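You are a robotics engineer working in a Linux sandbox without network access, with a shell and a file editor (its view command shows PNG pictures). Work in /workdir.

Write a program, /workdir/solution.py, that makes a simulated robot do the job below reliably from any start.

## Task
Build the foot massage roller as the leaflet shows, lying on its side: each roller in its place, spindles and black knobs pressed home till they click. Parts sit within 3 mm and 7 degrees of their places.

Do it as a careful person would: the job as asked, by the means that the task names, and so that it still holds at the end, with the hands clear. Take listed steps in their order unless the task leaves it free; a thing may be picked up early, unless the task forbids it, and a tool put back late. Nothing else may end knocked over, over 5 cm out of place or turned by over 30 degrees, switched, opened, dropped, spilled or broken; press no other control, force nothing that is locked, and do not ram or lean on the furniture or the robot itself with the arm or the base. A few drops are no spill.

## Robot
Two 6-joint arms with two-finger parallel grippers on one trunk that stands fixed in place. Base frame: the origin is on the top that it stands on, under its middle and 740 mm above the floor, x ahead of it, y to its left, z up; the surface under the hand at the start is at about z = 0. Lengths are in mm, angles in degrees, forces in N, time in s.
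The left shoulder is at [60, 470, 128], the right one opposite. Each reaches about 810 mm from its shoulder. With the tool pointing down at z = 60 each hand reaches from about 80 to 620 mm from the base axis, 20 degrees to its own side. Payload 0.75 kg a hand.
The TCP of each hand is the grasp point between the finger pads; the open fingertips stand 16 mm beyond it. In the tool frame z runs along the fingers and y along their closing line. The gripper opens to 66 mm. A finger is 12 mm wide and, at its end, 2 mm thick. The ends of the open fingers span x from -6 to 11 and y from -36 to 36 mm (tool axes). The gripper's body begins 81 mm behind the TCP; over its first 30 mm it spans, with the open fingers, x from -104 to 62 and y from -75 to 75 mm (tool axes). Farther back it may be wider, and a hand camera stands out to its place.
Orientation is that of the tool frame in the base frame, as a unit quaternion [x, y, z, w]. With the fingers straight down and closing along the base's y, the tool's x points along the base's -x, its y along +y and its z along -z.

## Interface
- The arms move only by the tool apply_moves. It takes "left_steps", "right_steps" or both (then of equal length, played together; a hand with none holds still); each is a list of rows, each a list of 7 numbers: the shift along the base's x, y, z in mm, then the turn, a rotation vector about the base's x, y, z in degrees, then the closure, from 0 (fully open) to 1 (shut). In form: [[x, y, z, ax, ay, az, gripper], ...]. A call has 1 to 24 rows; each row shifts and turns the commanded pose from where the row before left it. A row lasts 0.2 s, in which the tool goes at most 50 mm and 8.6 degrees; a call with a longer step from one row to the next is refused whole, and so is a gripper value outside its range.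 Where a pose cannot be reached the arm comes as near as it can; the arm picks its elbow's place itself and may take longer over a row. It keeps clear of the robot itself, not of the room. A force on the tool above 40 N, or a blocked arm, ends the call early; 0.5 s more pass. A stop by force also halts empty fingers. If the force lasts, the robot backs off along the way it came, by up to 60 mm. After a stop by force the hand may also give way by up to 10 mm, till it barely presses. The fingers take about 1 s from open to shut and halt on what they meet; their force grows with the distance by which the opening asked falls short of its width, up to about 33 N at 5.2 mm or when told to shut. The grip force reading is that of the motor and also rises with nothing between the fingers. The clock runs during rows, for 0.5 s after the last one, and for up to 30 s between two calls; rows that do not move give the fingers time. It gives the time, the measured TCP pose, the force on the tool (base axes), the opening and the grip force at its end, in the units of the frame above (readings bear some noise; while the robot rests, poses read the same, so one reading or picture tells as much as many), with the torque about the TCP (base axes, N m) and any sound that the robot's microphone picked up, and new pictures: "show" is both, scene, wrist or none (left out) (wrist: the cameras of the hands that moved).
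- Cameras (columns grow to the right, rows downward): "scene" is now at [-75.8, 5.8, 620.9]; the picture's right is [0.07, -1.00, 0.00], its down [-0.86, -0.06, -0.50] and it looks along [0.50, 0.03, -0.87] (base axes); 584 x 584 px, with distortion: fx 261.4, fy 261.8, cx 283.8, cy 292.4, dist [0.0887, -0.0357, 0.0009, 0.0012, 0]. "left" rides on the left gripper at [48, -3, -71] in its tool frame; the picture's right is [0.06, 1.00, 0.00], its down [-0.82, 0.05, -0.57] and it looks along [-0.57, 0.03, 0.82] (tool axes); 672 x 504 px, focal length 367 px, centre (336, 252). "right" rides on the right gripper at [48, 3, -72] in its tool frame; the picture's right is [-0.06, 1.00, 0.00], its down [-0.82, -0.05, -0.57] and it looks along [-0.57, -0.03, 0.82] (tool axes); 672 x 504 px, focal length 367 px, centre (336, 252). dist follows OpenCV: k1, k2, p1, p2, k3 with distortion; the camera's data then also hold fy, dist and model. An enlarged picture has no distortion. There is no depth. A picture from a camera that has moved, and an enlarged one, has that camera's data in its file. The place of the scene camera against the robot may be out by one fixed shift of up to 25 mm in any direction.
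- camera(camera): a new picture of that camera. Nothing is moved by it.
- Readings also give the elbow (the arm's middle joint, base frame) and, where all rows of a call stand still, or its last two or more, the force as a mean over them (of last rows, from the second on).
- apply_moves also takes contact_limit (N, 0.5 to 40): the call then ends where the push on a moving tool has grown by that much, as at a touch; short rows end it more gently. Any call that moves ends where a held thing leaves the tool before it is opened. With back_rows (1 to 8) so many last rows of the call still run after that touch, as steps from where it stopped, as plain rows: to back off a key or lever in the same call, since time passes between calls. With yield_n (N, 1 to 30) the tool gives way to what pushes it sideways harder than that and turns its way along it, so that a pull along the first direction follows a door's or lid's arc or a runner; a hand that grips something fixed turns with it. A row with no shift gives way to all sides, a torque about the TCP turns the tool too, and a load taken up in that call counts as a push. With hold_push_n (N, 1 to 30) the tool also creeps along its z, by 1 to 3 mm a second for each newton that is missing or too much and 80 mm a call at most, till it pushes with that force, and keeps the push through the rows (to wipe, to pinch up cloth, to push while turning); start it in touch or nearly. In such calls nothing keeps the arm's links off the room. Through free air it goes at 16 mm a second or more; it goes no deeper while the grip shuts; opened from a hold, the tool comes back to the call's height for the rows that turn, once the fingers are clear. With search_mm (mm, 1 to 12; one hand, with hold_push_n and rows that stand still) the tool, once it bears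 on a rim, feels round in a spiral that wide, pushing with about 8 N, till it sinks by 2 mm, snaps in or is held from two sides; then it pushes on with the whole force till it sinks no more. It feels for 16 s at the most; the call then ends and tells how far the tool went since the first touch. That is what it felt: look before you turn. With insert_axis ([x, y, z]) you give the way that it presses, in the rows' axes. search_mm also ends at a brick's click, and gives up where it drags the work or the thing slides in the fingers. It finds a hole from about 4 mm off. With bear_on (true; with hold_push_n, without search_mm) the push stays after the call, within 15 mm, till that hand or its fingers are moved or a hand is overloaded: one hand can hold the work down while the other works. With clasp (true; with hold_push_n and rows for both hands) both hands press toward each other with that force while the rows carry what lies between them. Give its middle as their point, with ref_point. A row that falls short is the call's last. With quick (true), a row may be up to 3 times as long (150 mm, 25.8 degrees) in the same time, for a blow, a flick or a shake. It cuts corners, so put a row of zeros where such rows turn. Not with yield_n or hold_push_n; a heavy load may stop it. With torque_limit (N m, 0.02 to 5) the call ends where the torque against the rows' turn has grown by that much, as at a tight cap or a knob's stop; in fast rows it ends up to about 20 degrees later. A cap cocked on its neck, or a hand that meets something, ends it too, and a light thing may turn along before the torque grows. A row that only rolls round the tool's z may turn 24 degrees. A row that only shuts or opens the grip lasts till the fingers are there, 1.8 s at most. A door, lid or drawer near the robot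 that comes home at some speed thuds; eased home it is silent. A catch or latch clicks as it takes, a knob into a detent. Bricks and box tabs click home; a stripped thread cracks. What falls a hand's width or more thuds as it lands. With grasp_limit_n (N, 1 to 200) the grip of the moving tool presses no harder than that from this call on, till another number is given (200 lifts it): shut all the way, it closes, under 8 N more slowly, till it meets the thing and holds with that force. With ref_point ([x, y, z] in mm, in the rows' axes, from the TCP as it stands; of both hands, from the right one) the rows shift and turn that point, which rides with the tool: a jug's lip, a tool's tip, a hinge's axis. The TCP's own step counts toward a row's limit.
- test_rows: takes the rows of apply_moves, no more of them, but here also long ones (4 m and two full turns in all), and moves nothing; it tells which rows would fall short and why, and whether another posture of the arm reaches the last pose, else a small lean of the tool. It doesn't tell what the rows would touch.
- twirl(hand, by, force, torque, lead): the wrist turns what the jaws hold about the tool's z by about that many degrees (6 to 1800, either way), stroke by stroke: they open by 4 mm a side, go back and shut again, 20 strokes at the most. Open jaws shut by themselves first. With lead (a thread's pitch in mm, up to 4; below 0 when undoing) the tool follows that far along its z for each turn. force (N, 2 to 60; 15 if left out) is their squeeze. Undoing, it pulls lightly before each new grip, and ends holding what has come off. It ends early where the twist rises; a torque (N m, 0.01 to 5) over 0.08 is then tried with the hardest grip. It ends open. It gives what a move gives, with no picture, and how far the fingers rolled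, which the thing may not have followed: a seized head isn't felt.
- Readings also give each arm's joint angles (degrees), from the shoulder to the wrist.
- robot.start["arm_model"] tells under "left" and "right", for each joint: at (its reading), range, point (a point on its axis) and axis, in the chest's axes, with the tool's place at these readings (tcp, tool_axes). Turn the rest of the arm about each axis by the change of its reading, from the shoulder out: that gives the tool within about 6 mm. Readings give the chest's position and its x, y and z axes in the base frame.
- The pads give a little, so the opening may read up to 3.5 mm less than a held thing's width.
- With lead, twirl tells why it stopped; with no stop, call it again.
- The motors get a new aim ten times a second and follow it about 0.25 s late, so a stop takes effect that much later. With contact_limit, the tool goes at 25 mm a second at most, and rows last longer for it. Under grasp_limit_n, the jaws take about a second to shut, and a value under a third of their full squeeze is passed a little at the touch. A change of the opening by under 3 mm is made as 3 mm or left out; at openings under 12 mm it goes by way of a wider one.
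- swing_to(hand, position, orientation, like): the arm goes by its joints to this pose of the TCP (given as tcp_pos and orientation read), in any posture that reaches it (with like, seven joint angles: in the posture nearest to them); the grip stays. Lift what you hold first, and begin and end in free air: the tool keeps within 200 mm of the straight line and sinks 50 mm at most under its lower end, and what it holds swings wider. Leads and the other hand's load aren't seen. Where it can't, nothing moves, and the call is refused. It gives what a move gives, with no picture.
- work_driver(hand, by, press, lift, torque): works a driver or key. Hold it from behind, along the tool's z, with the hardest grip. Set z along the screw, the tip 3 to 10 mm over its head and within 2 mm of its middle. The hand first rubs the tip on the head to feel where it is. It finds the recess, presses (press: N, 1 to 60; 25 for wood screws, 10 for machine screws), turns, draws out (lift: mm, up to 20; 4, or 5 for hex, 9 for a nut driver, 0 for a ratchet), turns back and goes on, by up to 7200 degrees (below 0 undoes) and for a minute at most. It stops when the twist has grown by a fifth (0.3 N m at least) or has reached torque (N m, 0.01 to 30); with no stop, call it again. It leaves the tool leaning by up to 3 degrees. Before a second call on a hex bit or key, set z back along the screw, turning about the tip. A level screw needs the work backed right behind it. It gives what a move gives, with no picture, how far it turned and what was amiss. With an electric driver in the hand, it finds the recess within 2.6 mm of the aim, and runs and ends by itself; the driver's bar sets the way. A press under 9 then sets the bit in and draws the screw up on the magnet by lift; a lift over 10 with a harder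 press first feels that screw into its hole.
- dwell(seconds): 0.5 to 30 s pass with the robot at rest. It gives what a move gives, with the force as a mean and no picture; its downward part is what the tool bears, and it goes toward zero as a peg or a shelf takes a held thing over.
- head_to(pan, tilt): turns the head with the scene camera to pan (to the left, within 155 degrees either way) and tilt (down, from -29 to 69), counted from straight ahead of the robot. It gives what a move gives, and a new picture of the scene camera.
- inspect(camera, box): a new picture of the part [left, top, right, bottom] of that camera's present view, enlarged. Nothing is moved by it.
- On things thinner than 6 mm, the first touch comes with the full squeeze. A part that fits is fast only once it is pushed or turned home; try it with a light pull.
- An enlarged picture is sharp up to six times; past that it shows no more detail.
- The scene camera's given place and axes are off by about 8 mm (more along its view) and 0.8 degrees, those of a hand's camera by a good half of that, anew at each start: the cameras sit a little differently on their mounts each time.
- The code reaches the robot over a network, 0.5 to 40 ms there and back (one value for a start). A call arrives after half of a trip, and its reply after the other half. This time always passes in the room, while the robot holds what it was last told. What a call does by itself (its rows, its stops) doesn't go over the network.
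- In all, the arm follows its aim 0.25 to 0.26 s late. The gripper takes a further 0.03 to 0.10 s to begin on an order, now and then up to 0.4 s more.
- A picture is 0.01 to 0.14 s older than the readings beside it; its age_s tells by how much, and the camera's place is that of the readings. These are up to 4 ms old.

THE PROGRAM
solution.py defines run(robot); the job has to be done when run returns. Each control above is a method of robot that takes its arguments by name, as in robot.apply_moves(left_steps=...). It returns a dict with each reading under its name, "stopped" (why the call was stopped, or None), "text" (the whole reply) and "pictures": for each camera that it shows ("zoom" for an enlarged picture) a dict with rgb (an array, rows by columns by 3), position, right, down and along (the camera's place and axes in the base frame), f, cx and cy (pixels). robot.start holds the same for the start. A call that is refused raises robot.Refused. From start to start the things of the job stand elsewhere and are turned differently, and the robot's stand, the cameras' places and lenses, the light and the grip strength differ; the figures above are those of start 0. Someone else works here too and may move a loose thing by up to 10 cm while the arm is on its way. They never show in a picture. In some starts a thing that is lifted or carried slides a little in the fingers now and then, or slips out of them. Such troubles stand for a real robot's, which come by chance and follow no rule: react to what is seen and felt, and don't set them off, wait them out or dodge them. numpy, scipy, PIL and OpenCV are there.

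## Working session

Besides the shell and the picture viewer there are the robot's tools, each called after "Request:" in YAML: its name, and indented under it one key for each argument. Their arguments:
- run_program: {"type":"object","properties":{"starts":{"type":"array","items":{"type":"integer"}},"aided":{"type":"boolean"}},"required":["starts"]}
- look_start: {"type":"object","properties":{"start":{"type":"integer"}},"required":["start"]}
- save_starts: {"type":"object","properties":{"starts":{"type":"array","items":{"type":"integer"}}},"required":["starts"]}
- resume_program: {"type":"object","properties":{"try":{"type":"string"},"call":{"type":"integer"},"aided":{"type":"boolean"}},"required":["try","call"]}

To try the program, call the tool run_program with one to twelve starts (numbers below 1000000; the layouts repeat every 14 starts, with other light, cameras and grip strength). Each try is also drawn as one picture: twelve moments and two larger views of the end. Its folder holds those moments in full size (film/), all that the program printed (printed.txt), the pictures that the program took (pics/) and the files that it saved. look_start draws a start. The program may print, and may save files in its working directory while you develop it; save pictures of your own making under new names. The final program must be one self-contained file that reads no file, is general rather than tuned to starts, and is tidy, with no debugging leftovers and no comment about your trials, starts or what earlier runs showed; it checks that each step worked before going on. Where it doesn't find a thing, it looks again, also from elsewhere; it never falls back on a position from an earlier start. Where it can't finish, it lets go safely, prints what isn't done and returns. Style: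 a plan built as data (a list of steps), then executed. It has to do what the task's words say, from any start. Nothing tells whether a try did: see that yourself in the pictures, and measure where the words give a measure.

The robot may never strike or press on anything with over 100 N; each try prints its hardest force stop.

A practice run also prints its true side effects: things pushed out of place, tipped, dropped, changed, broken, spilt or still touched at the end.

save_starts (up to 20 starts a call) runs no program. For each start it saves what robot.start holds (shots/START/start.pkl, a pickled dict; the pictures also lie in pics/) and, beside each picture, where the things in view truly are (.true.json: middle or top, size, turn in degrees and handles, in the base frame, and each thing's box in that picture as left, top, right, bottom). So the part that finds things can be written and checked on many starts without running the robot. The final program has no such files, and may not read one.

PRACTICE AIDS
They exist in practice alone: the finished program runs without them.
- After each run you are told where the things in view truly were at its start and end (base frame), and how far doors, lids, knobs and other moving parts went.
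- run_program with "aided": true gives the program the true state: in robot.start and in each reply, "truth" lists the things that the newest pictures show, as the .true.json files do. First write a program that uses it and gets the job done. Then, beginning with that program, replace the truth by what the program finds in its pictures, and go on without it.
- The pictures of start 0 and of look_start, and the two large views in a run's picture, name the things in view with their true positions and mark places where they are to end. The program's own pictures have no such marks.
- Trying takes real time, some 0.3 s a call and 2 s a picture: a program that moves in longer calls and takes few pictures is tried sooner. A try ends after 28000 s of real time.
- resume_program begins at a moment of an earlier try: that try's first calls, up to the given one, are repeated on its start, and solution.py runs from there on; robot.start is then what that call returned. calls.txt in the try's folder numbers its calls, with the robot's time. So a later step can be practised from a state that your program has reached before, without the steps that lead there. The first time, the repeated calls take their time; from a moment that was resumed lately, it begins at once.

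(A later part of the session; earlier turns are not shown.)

```bash
cd /workdir/dev; cat src/30_arm.py src/40_survey.py
```

```text
# ---------------------------------------------------------------- the arms

UPPER_ARM, FOREARM, WRIST_TO_TCP = np.array([59.55, 0, 300]), 300.0, 199.8
FULL_GAP = 66.0
JOINT_FRICTION = np.array([0.37, 0.62, 0.43, 0.14, 0.15, 0.28]) * DEG  # how far a joint trails its aim
JOINT_SCATTER = np.array([0.10, 0.14, 0.16, 0.11, 0.08, 0.18]) * DEG
JOINT_STIFFNESS = np.array([4, 5, 5, 1, 1, 1]) * 1000 / DEG  # N mm / rad
LAG_TRUST = np.array([0.5, 0.55, 0.6, 0.35, 0.35, 0.45])
JOINT_SETS = [list(joints) for n in range(1, 7) for joints in itertools.combinations(range(6), n)]
# What the readings may be off by: joint zeros, joints giving under weight, the camera's mount, the arm's foot.
ARM_ERRORS = np.r_[np.array([1.5, 1.5, 1.5, 3, 2, 3]) * DEG, np.full(6, 0.25 * DEG), sigmas(5, 0.5), [1.5] * 3]


class Linkage:
    """The geometry of one arm, and the errors of its readings as far as they are known."""

    def __init__(self, side, start):
        self.side, self.inward = side, -1 if side == "left" else 1
        self.shoulder = np.array([60, -470 * self.inward, start["chest position"][2]])
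        self.berth = shift(300, -450 * self.inward, 245) @ pointing(5 * self.inward)
        self.errors = np.zeros(len(ARM_ERRORS))
        self.picture = start["pictures"][side]
        self.mount = inverse(self.chain(self.angles_read(start))[0]) @ given_pose(self.picture)

    def chain(self, angles):
        """The pose of the TCP as the motors reckon it, and a point on each joint's axis, and the axes."""
        pose, points, axes = np.eye(4), [], []
        links = (self.shoulder, (0, 0, 0), UPPER_ARM, (0, 0, FOREARM), (0, 0, 0), (0, 0, 0))
        for link, axis, angle in zip(links, "zyyzyz", angles):
            pose = pose @ shift(*link) @ turn(axis, angle / DEG)
            points.append(pose[:3, 3])
            axes.append(pose[:3, "xyz".index(axis)])
        return pose @ shift(z=WRIST_TO_TCP), np.array(points), np.array(axes)

    def rates(self, angles, pivot):
        """The twist about the pivot that each joint makes."""
        _, points, axes = self.chain(angles)
        return np.c_[np.cross(axes, pivot - points), axes].T

    def angles_read(self, reply):
        """The joint angles, made finer by the other readings."""
        signs = [self.inward, 1, 1, self.inward, 1, self.inward]
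        angles = np.delete(reply[f"{self.side}_joint angles"], 2) * signs * DEG
        tcp, points, _ = self.chain(angles)
        read = frame(Rotation.from_quat(reply[f"{self.side}_orientation"]).as_matrix(), reply[f"{self.side}_tcp_pos"])
        rates = np.vstack([np.eye(6), self.rates(angles, tcp[:3, 3]), self.rates(angles, points[2])[:3] * (np.arange(6) < 2)])
        misses = np.r_[np.zeros(6), twist_between(tcp, read), reply[f"{self.side}_elbow"] - points[2]]
        noise = np.r_[np.full(6, 0.03 * DEG), sigmas(0.06, 0.04), [0.1] * 3]
        return angles + np.linalg.lstsq(rates / noise[:, None], misses / noise, rcond=None)[0]

    def weight_torques(self, angles):
        tcp, points, axes = self.chain(angles)
        masses = ((0.8, (points[1] + points[2]) / 2, 1), (0.75, (points[2] + points[3]) / 2, 2),
                  (0.75, points[3] + 75 * tcp[:3, 2], 5))
        return sum((axes[:, 1] * (place - points)[:, 0] - axes[:, 0] * (place - points)[:, 1])
                   * (np.arange(6) <= last) * mass * 0.00981 for mass, place, last in masses)

    def bend(self, angles):
        return self.errors[:6] + self.errors[6:12] * self.weight_torques(angles)

    def hand_at(self, angles):
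        return shift(*self.errors[18:]) @ self.chain(angles + self.bend(angles))[0] @ FINGERTIP

    @property
    def camera_on_hand(self):
        return inverse(FINGERTIP) @ self.mount @ screw(self.errors[12:18])

    def camera_rates(self, angles):
        """The twist of the camera, about the origin, that each of the errors makes."""
        joints = self.rates(angles + self.bend(angles), -self.errors[18:])
        camera = self.hand_at(angles) @ self.camera_on_hand
        axes = camera[:3, :3]
        mount = np.block([[axes, np.cross(camera[:3, 3], axes.T).T], [0 * axes, axes]])
        return np.c_[joints, joints * self.weight_torques(angles), mount, np.eye(6, 3)]

    def solve(self, hands):
        """Joint readings for one or many poses of the hand, without the give under weight."""
        tcp = hands @ inverse(FINGERTIP)
        x, y, z = np.moveaxis(tcp[..., :3, 3] - WRIST_TO_TCP * tcp[..., :3, 2] - self.shoulder - self.errors[18:], -1, 0)
        upper, crook = np.linalg.norm(UPPER_ARM), np.arctan2(UPPER_ARM[0], UPPER_ARM[2])
        elbow = np.arccos(np.clip((x * x + y * y + z * z - upper ** 2 - FOREARM ** 2) / (2 * upper * FOREARM), -1, 1))
        lean = np.arctan2(np.hypot(x, y), z) - np.arctan2(FOREARM * np.sin(elbow), upper + FOREARM * np.cos(elbow))
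        swing, pitch = np.arctan2(y, x), lean + elbow
        along = np.stack([np.sin(pitch) * np.cos(swing), np.sin(pitch) * np.sin(swing), np.cos(pitch)], -1)
        side = np.stack([-np.sin(swing), np.cos(swing), 0 * swing], -1)
        rest = np.stack([np.cross(side, along), side, along], -2) @ tcp[..., :3, :3]
        return np.stack([swing, lean - crook, elbow + crook, np.arctan2(rest[..., 1, 2], rest[..., 0, 2]),
                         np.arccos(np.clip(rest[..., 2, 2], -1, 1)),
                         np.arctan2(rest[..., 2, 1], -rest[..., 2, 0])], -1) - self.errors[:6]

    def angles_for(self, hand):
        angles = self.solve(hand)
        return angles - self.errors[6:12] * self.weight_torques(angles)

    def leeway(self, hands):
        """How many degrees the joints have to spare in these poses."""
        swing, lean, elbow, roll, flex, spin = np.moveaxis(self.solve(hands), -1, 0) / DEG
        return np.min([75.3 - swing * self.inward, swing * self.inward + 55, 62 - lean, lean + 90, (elbow - 36) / 4,
                       160 - elbow, 160 - abs(roll), flex - 20, 121 - flex, 168 - abs(spin)], 0)

    def strain(self, hands, slack=0.0):
        """How awkward the poses are for the arm; infinite where they are out of its reach."""
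        swing, _, elbow, roll, flex, spin = np.moveaxis(self.solve(hands), -1, 0) / DEG
        strain = sum(np.maximum(excess, 0) ** 2 for excess in (
            (swing * self.inward - 70) / 5, (70 - elbow) / 16, (elbow - 135) / 15, (abs(roll) - 30) / 70,
            (55 - flex) / 20, (flex - 110) / 10, (abs(spin) - 60) / 90))
        return np.where(self.leeway(hands) + slack > 0, strain, np.inf)

    def forearm_skin(self, hand):
        _, points, axes = self.chain(self.solve(hand) + self.errors[:6])
        line = np.linspace(points[2], points[3], 20)
        return np.vstack([line + axes[2] * aside - [0, 0, 35] for aside in (-30, -15, 0, 15, 30)])


class Arm(Linkage):
    """Moves one arm. Its joints are soft, so it keeps count of how far each trails its aim."""

    def __init__(self, robot, side):
        super().__init__(side, robot.start)
        self.robot, self.lag, self.closure, self.clicks = robot, np.zeros(6), 0.0, 0
        self.load = None  # the thing in the fingers, in the hand's frame
        self.take_readings(robot.start)

    def take_readings(self, reply):
        self.angles = self.angles_read(reply)
        self.gap = reply[f"{self.side}_finger_gap"]
        self.push = reply[f"{self.side}_ft_force"][2]
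        self.clicks += "snap" in str(reply.get("heard"))

    @property
    def hand(self):
        return self.hand_at(self.angles)

    @property
    def aim(self):
        return self.angles + self.lag

    def send(self, aims, free=True, **limits):
        """Leads the joints' aims through these angles; a stop on the way is a setback.

        Where the hand is free, the way that the joints really go tells something about their lag.
        """
        rows, last = [], self.aim
        for aim in aims:
            size = twist_between(self.chain(last)[0], self.chain(aim)[0]) / sigmas(40, 7)
            pieces = int(max(np.linalg.norm(size[:3]), np.linalg.norm(size[3:]))) + 1
            poses = [self.chain(angles)[0] for angles in np.linspace(last, aim, pieces + 1)]
            rows += [twist_between(a, b) / sigmas(1, 1) for a, b in zip(poses, poses[1:])]
            last = aim
        rows = [[*map(float, row), self.closure] for row in rows + [np.zeros(6)]]
        before = expected = self.angles
        for aim in aims:
            expected = np.clip(expected, aim - JOINT_FRICTION, aim + JOINT_FRICTION)
        for first in range(0, len(rows), 24):
            reply = self.robot.apply_moves(**{f"{self.side}_steps": rows[first:first + 24]}, **limits)
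            self.take_readings(reply)
            if reply["stopped"]:
                self.lag = np.zeros(6)
                raise Setback(f"the {self.side} arm was stopped: {reply['stopped']}")
        trust = 0.8 if abs(self.angles - before).max() > 3 * DEG else LAG_TRUST
        self.lag = last - self.angles + free * trust * (self.angles - expected)

    def follow(self, hands, **limits):
        path = [self.angles] + [self.angles_for(hand) for hand in hands]
        aims, lag = [], self.lag
        for a, b in zip(path, path[1:]):
            lag = np.where(abs(b - a) > 0.1 * DEG, np.sign(b - a) * JOINT_FRICTION, lag)
            aims.append(b + lag)
        self.send(aims, **limits)

    def line(self, goal, step=20, **limits):
        start = self.hand
        way = twist_between(start, goal)
        count = int(max(np.linalg.norm(way[:3]) / step, np.linalg.norm(way[3:]) / (5 * DEG))) + 1
        hands = np.array([screw(way * (k + 1) / count, start[:3, 3]) @ start for k in range(count)])
        if self.leeway(goal) < min(-2.5, self.leeway(start)):
            raise Setback("that is out of the arm's reach")
        self.follow(hands, **limits)

    def miss(self, goal, point=(0, 0, 0)):
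        return twist_between(self.hand @ shift(*point), goal @ shift(*point))

    def nudge(self, goal, point, tolerance, free=True):
        """One small step toward the goal. Each joint that moves adds scatter, so it moves only those worth it."""
        miss = self.miss(goal, point) / tolerance
        rates = self.rates(self.angles + self.errors[:6], carry(self.hand, point)) / tolerance[:, None]

        def outcome(joints):
            used = rates[:, joints]
            turns = np.linalg.solve(used.T @ used + np.eye(len(joints)) / (3 * DEG) ** 2, used.T @ miss)
            reverses = np.sign(turns) * self.lag[joints] < 0.3 * JOINT_FRICTION[joints]
            scatter = used * JOINT_SCATTER[joints] * np.where(reverses, 1.2, 1)
            return ((used @ turns - miss) ** 2).sum() + (scatter ** 2).sum() + 0.25 * len(joints), joints, turns

        _, joints, turns = min(map(outcome, JOINT_SETS), key=lambda result: result[0])
        aim = self.angles + np.clip(self.lag, -0.6 * JOINT_FRICTION, 0.6 * JOINT_FRICTION)
        aim[joints] = self.angles[joints] + turns + np.sign(turns) * JOINT_FRICTION[joints]
        self.send([aim], free)

    def settle(self, goal, tolerance, point=(0, 0, 0), tries=14):
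        """Brings a point of the hand within tolerance of where the goal puts it."""
        for attempt in range(tries):
            if np.all(abs(self.miss(goal, point)) < tolerance * (1 + attempt / tries)):
                return
            self.nudge(goal, point, tolerance)

    def shoulder_arc(self, point):
        """How a point of the hand moves for each radian that the shoulder leans."""
        return self.rates(self.angles + self.errors[:6], carry(self.hand, point))[:3, 1]

    def dip(self, point, depth):
        """Lowers a point of the hand by the shoulder alone, which strays least."""
        lean = -depth / self.shoulder_arc(point)[2]
        aim = self.aim
        aim[1] = self.angles[1] + lean + np.sign(lean) * JOINT_FRICTION[1]
        self.send([aim], free=False)

    def relax(self):
        """Stops pushing on whatever the hand touches."""
        if np.any(abs(self.lag) > 1.2 * JOINT_FRICTION):
            self.send([self.angles + np.clip(self.lag, -0.8 * JOINT_FRICTION, 0.8 * JOINT_FRICTION)])

    def bear_down(self, point, step=4, most=28):
        """Pushes straight down with a point of the hand, by steps of so many newtons, till something clicks."""
        turns = -step * self.rates(self.angles + self.errors[:6], carry(self.hand, point))[2] / JOINT_STIFFNESS
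        first, lag, clicks, start = self.aim, self.lag, self.clicks, self.hand
        aim = first
        while self.clicks == clicks and np.all(abs(aim - first) <= abs(turns) * (most / step - 0.5)):
            aim = aim + turns
            self.send([aim], free=False)
            if np.linalg.norm(self.miss(start, point)) > 9:
                break
        self.send(np.linspace(aim, first, 5)[1:])
        self.lag = lag
        if self.clicks == clicks:
            raise Setback("no click was heard")

    def grip(self, gap):
        self.closure = float(np.clip(1 - gap / FULL_GAP, 0, 1))
        self.send([self.aim])

    def lens(self):
        lens = Lens(self.picture, self.hand @ self.camera_on_hand)
        lens.hide_fingers(self.hand, self.gap)
        return lens

    def look(self):
        lens = self.lens()
        view = View(self.robot.camera(camera=self.side)["pictures"][self.side], lens.pose)
        view.hidden = lens.hidden
        return view


def pointing(heading, tilt=0.0):
    """A hand that points down, its camera looking along the heading, and tilted that way."""
    return turn("z", heading) @ turn("y", 180 - tilt)


# ---------------------------------------------------------------- finding the things on the table

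LARGE_THINGS = ["dark cheek", "pale cheek", "rack"]
SMALL_PARTS = ["ball roller", "ribbed roller", "studded roller", "spool roller", "knob", "spindle"]


class SceneCamera:
    """The head's camera, turned to the table for good, and the error of its given pose."""

    def __init__(self, robot):
        self.robot, self.error = robot, np.zeros(6)
        self.whole = robot.head_to(pan=0, tilt=64)["pictures"]["scene"]
        self.given = given_pose(self.whole)

    @property
    def pose(self):
        return screw(self.error, self.given[:3, 3]) @ self.given

    def zoom(self, point, half):
        """An enlarged picture round the point, that many pixels to each side."""
        whole = self.whole
        matrix = np.array([[whole["f"], 0, whole["cx"]], [0, whole["fy"], whole["cy"]], [0, 0, 1]])
        local = carry(inverse(self.pose), [point])
        middle = cv2.projectPoints(local, np.zeros(3), np.zeros(3), matrix, np.array(whole["dist"]))[0].ravel()
        middle = np.clip(middle, half, np.array(whole["rgb"].shape[1::-1]) - half).astype(int)
        box = [int(v) for v in np.r_[middle - half, middle + half]]
        return self.robot.inspect(camera="scene", box=box)["pictures"]["zoom"]

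    def close_up(self, thing):
        reach = np.linalg.norm(thing.skin - thing.middle, axis=1).max() + 20
        half = int(max(50, reach * Lens(self.whole, self.pose).pixels_per_mm(thing.middle)))
        return View(self.zoom(thing.middle, half), self.pose)

    def overview(self):
        """Both halves of the table, joined into one picture."""
        joined = {"f": 560, "cx": 600, "cy": 260, "rgb": np.zeros((620, 1200, 3), np.float32)}
        for y, columns in ((330, slice(0, 600)), (-330, slice(600, 1200))):
            half = self.zoom((130, y, 0), 152)
            scale = joined["f"] / half["f"]
            offset = [joined[key] - 0.5 - scale * (half[key] - 0.5) for key in ("cx", "cy")]
            warped = cv2.warpAffine(balanced(half["rgb"]), np.c_[np.eye(2) * scale, offset], (1200, 620))
            joined["rgb"][:, columns] = warped[:, columns]
        return View(joined, self.pose)


def large_blobs(mask, least):
    """The blobs of a mask that have at least that many pixels."""
    solid = cv2.morphologyEx(np.uint8(mask > 0.5), cv2.MORPH_OPEN, np.ones((3, 3)))
    _, labels, stats, _ = cv2.connectedComponentsWithStats(solid)
    return np.uint8(np.r_[False, stats[1:, cv2.CC_STAT_AREA] >= least][labels])


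def hull_of(mask):
    return cv2.approxPolyDP(cv2.convexHull(cv2.findNonZero(mask)), 3, True)[:, 0]


def leaflet_skin(corners):
    """Points all over the leaflet's stand, which leans back from the side of its outline that is nearest."""
    a, b = min(zip(corners, np.roll(corners, 1, 0)),
               key=lambda side: np.linalg.norm(sum(side)) - 4 * min(np.linalg.norm(side[0] - side[1]), 250))
    back = unit(np.cross([0, 0, 1], b - a))
    back *= np.sign(back @ a)
    along, depth = grid(span(-10, np.linalg.norm(b - a) + 10, 1.3), span(-2, 200, 1.3)).T[..., None]
    return a + along * unit(b - a) + depth * back + np.minimum(depth * 1.8 + 5, 330) * [0, 0, 1]


def open_table(view):
    """The pixels in which parts may be looked for, the corners of the table, and the leaflet."""
    mat = large_blobs(view.masks["mat"], 15000)
    if not mat.any():
        raise Setback("the table is not in sight")
    table, leaflet = np.zeros_like(mat), np.zeros((0, 3))
    paint_hull(table, hull_of(mat), 1)
    table = cv2.erode(table, np.ones((5, 5)))
    paper = large_blobs(view.masks["white"] * (1 - view.masks["pale"]) * table, 600)
    if paper.any():
        paint_hull(table, hull_of(paper), 0, 4)
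        leaflet = leaflet_skin(view.at_height(hull_of(paper), 0))
    table[cv2.dilate(large_blobs(view.masks["black"], 1500), np.ones((9, 9))) > 0] = 0
    paint_hull(table, view.project(np.vstack([ring(58, z, 10)[0] for z in (0, 55)])), 0)
    return table, view.at_height(hull_of(mat), 0), leaflet


def blobs_like(view, table, shape):
    """Where blobs of the shape's colour lie, the thickest first, and which way each stretches."""
    mask = cv2.morphologyEx(np.uint8(view.masks[shape.colour] * table > 0.4), cv2.MORPH_CLOSE, np.ones((3, 3)))
    cv2.drawContours(mask, cv2.findContours(mask, cv2.RETR_EXTERNAL, cv2.CHAIN_APPROX_SIMPLE)[0], -1, 1, -1)
    size = np.sort(shape.high - shape.low)
    pixels = np.argwhere(mask)[:, ::-1]
    points = view.at_height(pixels, size[0] / 2)
    thickness = cv2.distanceTransform(mask, cv2.DIST_L2, 3)[mask > 0] * ((points - view.eye) @ view.pose[:3, 2]) / view.focal
    left = thickness > 0.24 * size[1]
    while left.any():
        middle = deepest = points[np.argmax(thickness * left)]
        for _ in range(1 if size[2] < 100 else 4):
            near = np.linalg.norm(points - middle, axis=1) < 0.6 * size[2]
            middle = points[near].mean(0)
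        stretch = np.linalg.eigh(np.cov(points[near, :2].T))[1][:, 1]
        yield middle, np.arctan2(stretch[1], stretch[0]) / DEG
        left &= ~near & (np.linalg.norm(points - deepest, axis=1) > 0.3 * size[2])


def ways_to_rest(kind, middle, stretch):
    """The poses in which a part may rest there, the usual one first."""
    shape = SHAPES[kind]
    place = shift(*middle[:2]) @ turn("z", stretch)
    if isinstance(shape, Board):
        return [place, place @ turn("z", 180)]
    lying = shift(z=shape.high[0]) @ turn("y", 90) @ shift(z=-shape.height / 2)
    if kind == "spindle":
        return [place @ lying]
    poses = [place] + [place @ turn("z", angle) @ lying for angle in range(0, 180 if shape.bore else 360, 30)]
    return poses if shape.bore else poses + [place @ shift(z=shape.height) @ turn("y", 180)]


def grounded(view, fit, resting):
    """The fit, moved along the line of sight till it is as high and as level as the resting thing."""
    point = [0, 0, resting.shape.height] if resting.upright else resting.shape.middle
    levelled = turn("z", twist_between(resting.pose, fit.thing.pose)[5] / DEG) @ resting.pose
    target = view.at_height(view.project(carry(fit.thing.pose, [point])), carry(levelled, point)[2])[0]
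    return fit._replace(thing=resting.at(shift(*(target - carry(levelled, point))) @ levelled))


def identify(view, kind, middle, stretch, others, enough=0.7):
    """The best fit of a part at that place, however it rests."""
    fits, long = [], np.ptp(SHAPES[kind].skin) > 100
    for pose in ways_to_rest(kind, middle, stretch):
        thing = Thing(kind, pose)
        spread = np.diag(sigmas(15, [0.5, 0.5, 8]) if long else sigmas(4, [0.5, 0.5, 12]))
        fits.append(grounded(view, track(view, thing, spread, others), thing))
        if not long and fits[0].edges > enough:
            break
    return max(fits, key=lambda fit: fit.merit + 0.04 * fit.thing.upright)


def cross_off(view, table, thing):
    for shape, pose in thing.solids:
        paint_hull(table, view.project(carry(pose, shape.skin[::3])), 0, 3)


def find_large(view, table, kind, known, others):
    """Finds a cheek or the rack: where it was, or else anywhere."""
    fits = [track(view, known, on_table(3, 1), others)] if known else []
    if not fits or fits[0].merit < 0.6:
        if known:
            fits.append(track(view, search(view, known, on_table(45, 20), others, 3000), on_table(3, 1), others))
        if not known or len(known.pieces) == 1:
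            blobs = itertools.islice(blobs_like(view, table, SHAPES[kind]), 4)
            fits += [identify(view, kind, middle, stretch, others) for middle, stretch in blobs]
    best = max(fits, key=lambda fit: fit.merit, default=None)
    return best.thing if best and best.merit > 0.45 else None


def spindles_in(rack):
    return [Thing("spindle", rack.pose @ slot) for slot in RACK_SLOTS]


def recalled(view, known, rack):
    """The known things, but for those whose place the picture shows bare. A rack is full at first."""
    before = one_of(known, "rack")
    if rack and not before:
        known = known + spindles_in(rack)
    elif rack:
        moved = rack.pose @ inverse(before.pose)
        known = [thing.at(moved @ thing.pose) if thing.kind == "spindle" and thing.upright else thing for thing in known]
    return [thing for thing in known if sample(view.masks["mat"], view.project(thing.skin[::9])).mean() < 0.6]


def find_things(view, table, known, wanted):
    """Everything on the table. wanted tells how many loose things of each kind there have to be."""
    found = []
    for kind in LARGE_THINGS:
        thing = find_large(view, table, kind, one_of(known, kind), found) if wanted[kind] else None
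        if thing:
            cross_off(view, table, thing)
            found.append(thing)
    rack = one_of(found, "rack")
    known = recalled(view, known, rack)
    for thing in known:
        if thing.kind == "spindle" and thing.upright:
            cross_off(view, table, thing)
    for kind in LARGE_THINGS + SMALL_PARTS:
        missing = wanted[kind] - sum(thing.kind == kind for thing in found)
        if not missing:
            continue
        blobs = itertools.islice(blobs_like(view, table, SHAPES[kind]), missing + 3 if kind in SMALL_PARTS else 0)
        fits = [identify(view, kind, middle, stretch, found, 0.55) for middle, stretch in blobs]
        rated = [(fit.merit, fit.thing) for fit in fits] + [(0.58, thing) for thing in known if thing.kind == kind]
        if kind == "spindle" and rack:
            rated += [(fit_edges(view, thing, thing, np.diag(sigmas(2, 0.7)), [rack]).edges, thing) for thing in spindles_in(rack)]
        for merit, thing in sorted(rated, key=lambda rating: -rating[0]):
            if missing and merit > 0.48 and not any(thing.clashes_with(other) for other in found):
                cross_off(view, table, thing)
                found.append(thing)
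                missing -= 1
    return found
```

```bash
cd /workdir/dev; cat src/50_routes.py src/60_calibration.py src/70_planning.py
```

```text
# ---------------------------------------------------------------- keeping clear of things

MAST = np.vstack([grid(span(-50, 50, 1.5), span(-50, 50, 1.5), [60]), grid(span(-150, 30, 1.5), span(-30, 30, 1.5), [700])])
MAST = MAST[(MAST[:, 2] > 60) | (np.hypot(MAST[:, 0], MAST[:, 1]) < 51)]
WIDE, HEADROOM = 18, 18  # margins, sideways and upward, for a hand on its way


class Terrain:
    """The height of whatever stands on the table, on a grid."""
    CELL, CORNER, SIZE = 2.0, np.array([-450, -800]), (650, 800)

    def __init__(self, skins, floor=0.0):
        points = np.vstack([MAST, *skins])
        self.maps = {0: np.full(self.SIZE, floor, np.float32)}
        np.maximum.at(self.maps[0], self.cells(points), points[:, 2].astype(np.float32))

    def cells(self, points):
        cells = np.round((points[..., :2] - self.CORNER) / self.CELL).astype(int)
        return cells[..., 0].clip(0, self.SIZE[0] - 1), cells[..., 1].clip(0, self.SIZE[1] - 1)

    def overlap(self, points, margin):
        """How far the points have to rise to be above all that is within the margin of them."""
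        if margin not in self.maps:
            size = 2 * int(margin / self.CELL) + 1
            self.maps[margin] = cv2.dilate(self.maps[0], cv2.getStructuringElement(cv2.MORPH_ELLIPSE, (size, size)))
        return float((self.maps[margin][self.cells(points)] - points[:, 2]).max())


def moving_skin(gap, load=None):
    """Points on the hand and what it holds, in the hand's frame."""
    return np.vstack([hand_skin(gap)] + ([load.skin[::5]] if load else []))


def rise_needed(arm, terrain, hand, skin, headroom=HEADROOM):
    return max(0.0, terrain.overlap(np.vstack([carry(hand, skin), arm.forearm_skin(hand)]), WIDE) + headroom)


def route(arm, terrain, start, goal, skin, headroom=HEADROOM):
    """Poses from above the start to above the goal, over and round what is in the way."""
    first, last = arm.solve(start), arm.solve(goal)
    wrist = [0, 0, -WRIST_TO_TCP] - FINGERTIP[:3, 3]
    a, b = carry(start, wrist), carry(goal, wrist)
    length = np.linalg.norm(b - a)
    count = int(max(length / 22, abs(last - first)[3:].max() / (4 * DEG), abs(last - first)[[0, 5]].sum() / (6 * DEG))) + 2
    shares = np.linspace(0, 1, count)
    turned = [arm.chain(first + (last - first) * share + arm.errors[:6])[0][:3, :3] for share in shares]
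    aside = unit(np.cross([0, 0, 1], b - a))
    slack = max(1.0, 0.3 - min(arm.leeway(start), arm.leeway(goal)))
    routes = []
    for bulge in (0, 0.15, -0.15, 0.3, -0.3):
        way = a + np.outer(shares, b - a) + np.outer(np.sin(np.pi * shares).clip(0) ** 0.7, aside * bulge * length)
        hands = np.array([frame(rotation, place - rotation @ wrist) for rotation, place in zip(turned, way)])
        heights = np.array([hand[2, 3] + rise_needed(arm, terrain, hand, skin, headroom) for hand in hands])
        heights = np.minimum(np.maximum.accumulate(heights), np.maximum.accumulate(heights[::-1])[::-1])
        hands[:, 2, 3] = (heights - 15 * abs(np.arange(count)[:, None] - np.arange(count))).max(1)
        cost = arm.strain(hands, slack).max() + hands[:, 2, 3].max() / 40 + 5 * abs(bulge)
        routes.append((cost, hands))
    cost, hands = min(routes, key=lambda option: option[0])
    return hands if np.isfinite(cost) else None


def travel(arm, terrain, goal, headroom=HEADROOM):
    """Goes straight up as far as needed, across, and straight down to the goal."""
    hands = route(arm, terrain, arm.hand, goal, moving_skin(arm.gap, arm.load), headroom)
    if hands is None:
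        raise Setback(f"the {arm.side} arm finds no way there")
    if hands[0, 2, 3] > arm.hand[2, 3] + 3:
        arm.line(hands[0], 12)
    arm.follow(hands[1:])
    if np.any(abs(arm.miss(hands[-1])) > sigmas(3, 2)):
        arm.line(hands[-1])
    if hands[-1, 2, 3] > goal[2, 3] + 3:
        arm.line(goal, 12)


def park(arm, terrain):
    if np.any(abs(arm.miss(arm.berth)) > sigmas(25, 12)):
        travel(arm, terrain, arm.berth)


# ---------------------------------------------------------------- bringing arms and cameras into one frame

Sight = namedtuple("Sight", "arm angles lens owners marks pixels")
SCENE_ERRORS = sigmas(15, 0.8)
PLACE_ERRORS = np.array([30, 30, 10 * DEG])


class Calibration:
    """Finds the errors of the arms and cameras from how they all see the bores and tops of the parts."""

    def __init__(self, arms, scene, things):
        self.arms, self.scene, self.surveyed = arms, scene, list(things)
        self.things, self.sights = list(things), []
        self.priors = np.r_[ARM_ERRORS, ARM_ERRORS, SCENE_ERRORS, np.tile(PLACE_ERRORS, len(things))]
        self.state, self.covariance = np.zeros(len(self.priors)), np.diag(self.priors ** 2)
        count = len(ARM_ERRORS)
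        self.slots = {arms[0]: slice(0, count), arms[1]: slice(count, 2 * count), None: slice(2 * count, 2 * count + 6)}
        self.places = 2 * count + 6 + np.arange(3 * len(things)).reshape(-1, 3)

    def marks_in_sight(self, lens, thing):
        points = carry(thing.pose, thing.shape.marks)
        steep = unit(lens.eye - points)[:, 2] > 0.55
        return lens.shows(points) & steep & thing.upright & (thing.kind != "knob")

    def add(self, view, things, arm=None):
        """Notes where a picture shows the things; tells whether that were enough."""
        owners, marks, pixels = [], [], []
        for index, thing in enumerate(things):
            if self.marks_in_sight(view, thing).any():
                others = things[:index] + things[index + 1:]
                fit = track(view, thing, np.diag(sigmas([2, 2, 2 if arm else 12], 1)), others)
                points = carry(fit.thing.pose, thing.shape.marks)
                shown = self.marks_in_sight(view, fit.thing) & (fit.merit > 0.55) & (fit.share > 0.4)
                shown &= ~rays_blocked(view.eye, points, [solid for other in others for solid in other.solids])
                owners += [index] * shown.sum()
                marks += list(thing.shape.marks[shown])
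                pixels += list(view.project(points[shown]))
        if len(set(owners)) < 2 or len(owners) < 4:
            return False
        self.sights.append(Sight(arm, arm and arm.angles, view, np.array(owners), np.array(marks), np.array(pixels)))
        self.adjust()
        return True

    def misses(self, sight):
        """How far each mark of a sight is from where it is expected, and how that answers the errors."""
        arm, lens = sight.arm, sight.lens
        lens.pose = arm.hand_at(sight.angles) @ arm.camera_on_hand if arm else self.scene.pose
        points = np.array([carry(self.things[i].pose, mark) for i, mark in zip(sight.owners, sight.marks)])
        rates = np.zeros((len(points), 2, len(self.state)))
        rates[..., self.slots[arm]] = -(lens.pixel_rates(points) @ arm.camera_rates(sight.angles) if arm
                                        else lens.pixel_rates(points, lens.eye))
        pivots = np.array([self.things[i].middle for i in sight.owners])
        for row, own, index in zip(rates, lens.pixel_rates(points, pivots), sight.owners):
            row[:, self.places[index]] = own[:, [0, 1, 5]]
        return sight.pixels - lens.project(points), rates

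    def adjust(self):
        for tolerance in (100, 20, 5, 2, 1, 1):
            misses, rates = map(np.concatenate, zip(*map(self.misses, self.sights)))
            weights = np.repeat(1 / (1 + (misses ** 2).sum(1) / tolerance ** 2), 2) / 0.5 ** 2
            rates = rates.reshape(len(weights), -1)
            self.covariance = np.linalg.inv(rates.T @ (rates * weights[:, None]) + np.diag(self.priors ** -2))
            self.state = self.state + self.covariance @ (rates.T @ (weights * misses.ravel()) - self.state / self.priors ** 2)
            for arm in self.arms:
                arm.errors = self.state[self.slots[arm]]
            self.scene.error = self.state[self.slots[None]]
            self.things = [thing.at(screw(np.r_[x, y, 0, 0, 0, angle], thing.middle) @ thing.pose)
                           for thing, (x, y, angle) in zip(self.surveyed, self.state[self.places])]

    def doubt(self, arm, angles, pivot):
        """The covariance of the twist, about the pivot, between the arm's camera and the dark cheek."""
        rates = np.zeros((6, len(self.state)))
        rates[:, self.slots[arm]] = about(arm.camera_rates(angles), np.zeros(3), pivot)
        rates[:, self.places[0]] = -about(np.eye(6)[:, [0, 1, 5]], self.things[0].middle, pivot)
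        return rates @ self.covariance @ rates.T + np.diag(sigmas(1, 0.15) ** 2)

    def look(self, arm):
        view = arm.look()
        near = [thing for thing in self.things if np.linalg.norm(thing.middle - view.eye) < 520]
        if not near:
            return False
        origin = shift(*np.mean([thing.middle for thing in near], 0))
        group = Thing("knob", origin, [(shape, inverse(origin) @ pose) for thing in near for shape, pose in thing.solids])
        spread = 1.3 * np.linalg.cholesky(self.doubt(arm, arm.angles, group.middle))
        group = track(view, search(view, group, spread, (), 4000), spread / 4).thing
        return self.add(view, [thing.at(group.pose @ inverse(origin) @ thing.pose) for thing in self.things], arm)

    def viewpoints(self, arm, terrain, headroom, random):
        """Poses of the hand from which a picture would tell most, the best first."""
        lens, skin, options = arm.lens(), hand_skin(arm.gap), []
        for _ in range(400):
            target = self.things[0 if random.random() < 0.5 else random.integers(len(self.things))].middle
            bearing = np.arctan2(*(target - arm.shoulder)[1::-1]) / DEG
            hand = pointing(bearing + random.uniform(-130, 130), random.uniform(-15, 45))
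            hand = shift(*(target - hand[:3, :3] @ (np.array([-0.3, 0, 1]) * random.uniform(70, 260)))) @ hand
            if arm.leeway(hand) < 3 or rise_needed(arm, terrain, hand, skin, headroom):
                continue
            lens.pose = hand @ arm.camera_on_hand
            points = np.vstack([carry(thing.pose, thing.shape.marks)[self.marks_in_sight(lens, thing)] for thing in self.things])
            if len(points) >= 6:
                rates = lens.pixel_rates(points, target).reshape(-1, 6)
                gain = np.linalg.slogdet(np.eye(6) + rates.T @ rates @ self.doubt(arm, arm.solve(hand), target))[1]
                options.append((gain - 0.3 * arm.strain(hand), hand))
        return [hand for _, hand in sorted(options, key=lambda option: -option[0])]

    def run(self, leaflet, pictures=10):
        random = np.random.default_rng(0)
        for arm in self.arms:
            taken = 0
            for _ in range(2 * pictures):
                floor, headroom = (140, 45) if taken < 2 else (40, 30)
                terrain = Terrain([leaflet] + [thing.skin for thing in self.things], floor)
                hands = (hand for hand in self.viewpoints(arm, terrain, headroom, random)
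                         if route(arm, terrain, arm.hand, hand, hand_skin(arm.gap), headroom) is not None)
                hand = next(hands, None)
                if hand is not None:
                    travel(arm, terrain, hand, headroom)
                    taken += self.look(arm)
                if taken == pictures:
                    break
            park(arm, terrain)
            if taken < pictures / 2:
                raise Setback(f"the {arm.side} hand's camera does not make out the parts")



# ---------------------------------------------------------------- choosing how to move a part

Grip = namedtuple("Grip", "height depth width opening")  # depth: how far the fingers reach past that height
GRIPS = {
    "dark cheek": Grip(10, 4, 43, 66), "pale cheek": Grip(9, 4, 43, 66),
    "spindle": Grip(102, 6, 10, 26), "knob": Grip(9, 4, 24, 38),
    "ball roller": Grip(18, 6, 37, 51), "ribbed roller": Grip(18, 6, 34, 48),
    "studded roller": Grip(18, 6, 34, 48), "spool roller": Grip(27, 4, 32, 48)}
PLAY = 9  # how much wider than a part the fingers open to leave it
STAND_OFF = 70  # how far from a part the hand stops to look at it
RELAY_COST = 6  # of setting a part down on its way

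Leg = namedtuple("Leg", "arm thing grasp hold seat")  # grasp: the hand on the part before the fingers shut; hold: after


class Seat(namedtuple("Seat", "host place entry")):
    """A place for a part, on a host or on the table, and how far above it the part meets its guide."""

    @property
    def pose(self):
        return self.host.pose @ self.place if self.host else self.place


@functools.lru_cache(None)
def holds(kind):
    """Poses of the hand on a part, in the part's frame, each with its cost."""
    grip, options = GRIPS[kind], []
    if isinstance(SHAPES[kind], Board):
        ways = [(x, 2.3, heading, grip.depth) for x in (0, 25, -25, 48, -48) for heading in (0, 180)]
    else:
        ways = [(0, 0, 0, depth) for depth in ([grip.depth, 1.5] if kind == "spindle" else [grip.depth])]
    tilts = [-50, -35, -20, 0, 10, 20, 30, 40, 48, 55, 61] + [125, 145, 165] * (kind == "knob")
    for (x, y, heading, depth), tilt in itertools.product(ways, tilts):
        hold = shift(x, y, grip.height) @ pointing(heading, tilt) @ shift(z=depth)
        if not SHAPES[kind].contains(carry(shift(z=-3) @ hold, hand_skin(grip.opening))).any():
            options.append((hold, abs(x) / 20 + 2 * (depth < grip.depth) + 2.5 * (tilt < 0)))
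    return options


def stances(thing, hold, skews=(0,)):
    """Poses that are as good as the part's own for a hand that holds it so, and their costs.

    A board that is taken askew turns straight as the fingers shut.
    """
    if isinstance(thing.shape, Board):
        pivot = shift(*carry(hold, [0, 0, -9]))
        return np.array([thing.pose @ pivot @ turn("z", skew) @ inverse(pivot) for skew in skews]), np.abs(skews) / 5
    if abs(thing.pose[2, 2]) > 0.9:
        poses = [thing.pose @ turn("z", spin) for spin in range(0, 360, 10)]
    else:
        ends = [thing.pose] + [thing.pose @ shift(z=thing.shape.height) @ turn("y", 180)] * (thing.kind != "knob")
        closing = np.arctan2(hold[1, 1], hold[0, 1])
        poses = [pose @ turn("z", (np.arctan2(pose[2, 1], pose[2, 0]) - closing) / DEG + side)
                 for pose in ends for side in (90, -90)]
    return np.array(poses), np.zeros(len(poses))


def awkwardness(arm, hands, rise, back=0):
    """The cost of working in these poses, and of rising or backing off from them."""
    lean = np.arccos(np.clip(-hands[:, 2, 2], -1, 1)) / DEG
    strains = arm.strain(hands), arm.strain(shift(z=rise) @ hands, 1), arm.strain(hands @ shift(z=-back), 1)
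    return np.where(lean < 66, (lean / 50) ** 2 + np.dot([0.6, 0.2, 0.2], strains), np.inf)


def room_for(arm, hand, gap):
    """Points on the hand and forearm, lowered the more, the farther they are from the fingertips."""
    skin = hand_skin(gap)
    points = carry(hand, skin) - np.outer(np.linalg.norm(skin[:, ::2], axis=1), [0, 0, 0.04])
    return np.vstack([points, arm.forearm_skin(hand)])


def room_to_take(arm, thing, hand, hold):
    points = room_for(arm, hand, GRIPS[thing.kind].opening)
    points = [points - back * hand[:3, 2] for back in span(0, STAND_OFF, 24)]
    if isinstance(thing.shape, Board):
        points.append(thing.at(shift(z=3) @ hand @ inverse(hold)).skin[::9])
    return np.vstack(points)


def room_to_put(arm, load, hand, seat):
    points = room_for(arm, hand, GRIPS[load.kind].width + PLAY)
    return points if seat.host else np.vstack([points, carry(shift(z=3) @ hand, load.skin[::9])])


def tightness(terrain, points):
    return next((cost for margin, cost in ((16, 0), (8, 0.8), (4, 3)) if terrain.overlap(points, margin) < -0.3), np.inf)


def cheapest(costs, extra):
    """The least of costs[k] + extra(k), and its k; extra is slow and never below zero."""
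    best = np.inf, 0
    for k in np.argsort(costs):
        if costs[k] >= best[0]:
            break
        best = min(best, (costs[k] + extra(k), k))
    return best


def way_to_take(arm, terrain, thing, hold):
    """The cost of taking the part by that hold, and the pose of the hand for it."""
    poses, costs = stances(thing, hold, (0, 5, -5, 10, -10, 15, -15, 20, -20))
    hands = poses @ hold
    cost, k = cheapest(costs + awkwardness(arm, hands, 65, STAND_OFF),
                       lambda k: tightness(terrain, room_to_take(arm, thing, hands[k], hold)))
    return cost, hands[k]


def way_to_put(arm, terrain, load, seat):
    """The cost of seating a load, the pose of the hand for it, and how far short of it the hand has to let go.

    Only a roller may be let go short; it slides down its spindle by itself.
    """
    hold = inverse(load.pose)
    hands = stances(load.at(seat.pose), hold)[0] @ hold
    slides = np.zeros(len(hands))

    def extra(k):
        points = room_to_put(arm, load, hands[k], seat)
        if not (seat.host and isinstance(load.shape, Roller)):
            return tightness(terrain, points)
        slides[k] = max(0, terrain.overlap(points, 8) + 2)
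        return slides[k] / 25 + max(0, slides[k] - 50) / 8 if slides[k] < seat.entry - 22 else np.inf

    cost, k = cheapest(awkwardness(arm, hands, seat.entry + 30), extra)
    return cost, hands[k], slides[k]


def hands_of(leg, terrain):
    """The load of a leg, and the poses of the hand at its start and at its end."""
    load = leg.thing.at(inverse(leg.hold))
    return load, leg.thing.pose @ leg.grasp, way_to_put(leg.arm, terrain, load, leg.seat)[1]


def passable(leg, terrain):
    """Whether the arm finds a way from its berth to the part, on to its seat, and back."""
    load, start, end = hands_of(leg, terrain)
    arm, above = leg.arm, shift(z=leg.seat.entry + 20) @ end
    trips = (arm.berth, start @ shift(z=-STAND_OFF), None), (start, above, load), (above, arm.berth, None)
    return all(route(arm, terrain, a, b, moving_skin(GRIPS[load.kind].width, held)) is not None for a, b, held in trips)


class Choices:
    """The costs of moving one kind of part, for every arm and hold. Doubt shuffles near choices."""

    def __init__(self, arms, kind, doubt=0):
        random = np.random.default_rng(doubt)
        self.kind, self.ways = kind, [(arm, hold, cost + min(doubt, 3) * random.random())
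                                      for arm in arms for hold, cost in holds(kind)]

    def taking(self, terrain, pose):
        return np.array([way_to_take(arm, terrain, Thing(self.kind, pose), hold)[0] + cost for arm, hold, cost in self.ways])

    def putting(self, terrain, seat):
        return np.array([way_to_put(arm, terrain, Thing(self.kind, inverse(hold)), seat)[0] for arm, hold, _ in self.ways])

    def first_passable(self, terrain, thing, seats, costs):
        """The cost and the leg of the cheapest move that can be made; costs has a row for each seat."""
        for index in np.argsort(costs, axis=None)[:40]:
            row, way = np.unravel_index(index, costs.shape)
            if np.isfinite(costs[row, way]):
                arm, hold, _ = self.ways[way]
                leg = Leg(arm, thing, inverse(thing.pose) @ way_to_take(arm, terrain, thing, hold)[1], hold, seats[row])
                if passable(leg, terrain):
                    return costs[row, way], leg
        return np.inf, None

    def direct(self, terrain, thing, goal):
        costs = self.taking(terrain, thing.pose) + self.putting(terrain, goal)
        return self.first_passable(terrain, thing, [goal], costs[None])

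    def by_relay(self, terrain, thing, goal, spots, later):
        """The first leg of a move by way of one or two of the spots; later is the terrain for the legs after it."""
        first = self.taking(terrain, thing.pose)
        if not spots or np.isinf(first).all():
            return np.inf, None
        taking = np.array([self.taking(later, spot.pose) for spot in spots])
        putting = np.array([self.putting(terrain, spot) for spot in spots])
        to_go = (taking + self.putting(later, goal)).min(1)
        to_go = np.minimum(to_go, RELAY_COST + (taking[:, None] + putting + to_go[:, None]).min((1, 2)))
        return self.first_passable(terrain, thing, spots, first + putting + to_go[:, None] + RELAY_COST)


def free_spots(kind, rack, terrain, corners, count=30):
    """Seats where a part of that kind may be set aside."""
    random, spots = np.random.default_rng(0), []
    if kind == "spindle" and rack:
        spots = [Seat(rack, slot, SHAPES["rack"].height - slot[2, 3]) for slot in RACK_SLOTS
                 if terrain.overlap(carry(rack.pose @ slot, [[0, 0, 50]]), 4) < 0]
    for _ in range(3000):
        rests = ways_to_rest(kind, random.uniform((130, -380), (380, 380)), random.uniform(0, 360))
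        pose = rests[1] if kind == "knob" and random.random() < 0.4 else rests[0]
        footprint = carry(pose, SHAPES[kind].skin[::23]) * [1, 1, 0]
        if terrain.overlap(footprint, 22) < 1 and cv2.pointPolygonTest(np.float32(corners[:, :2]), pose[:2, 3], True) > 110:
            spots.append(Seat(None, pose, 0))
        if len(spots) == count:
            break
    return spots
```

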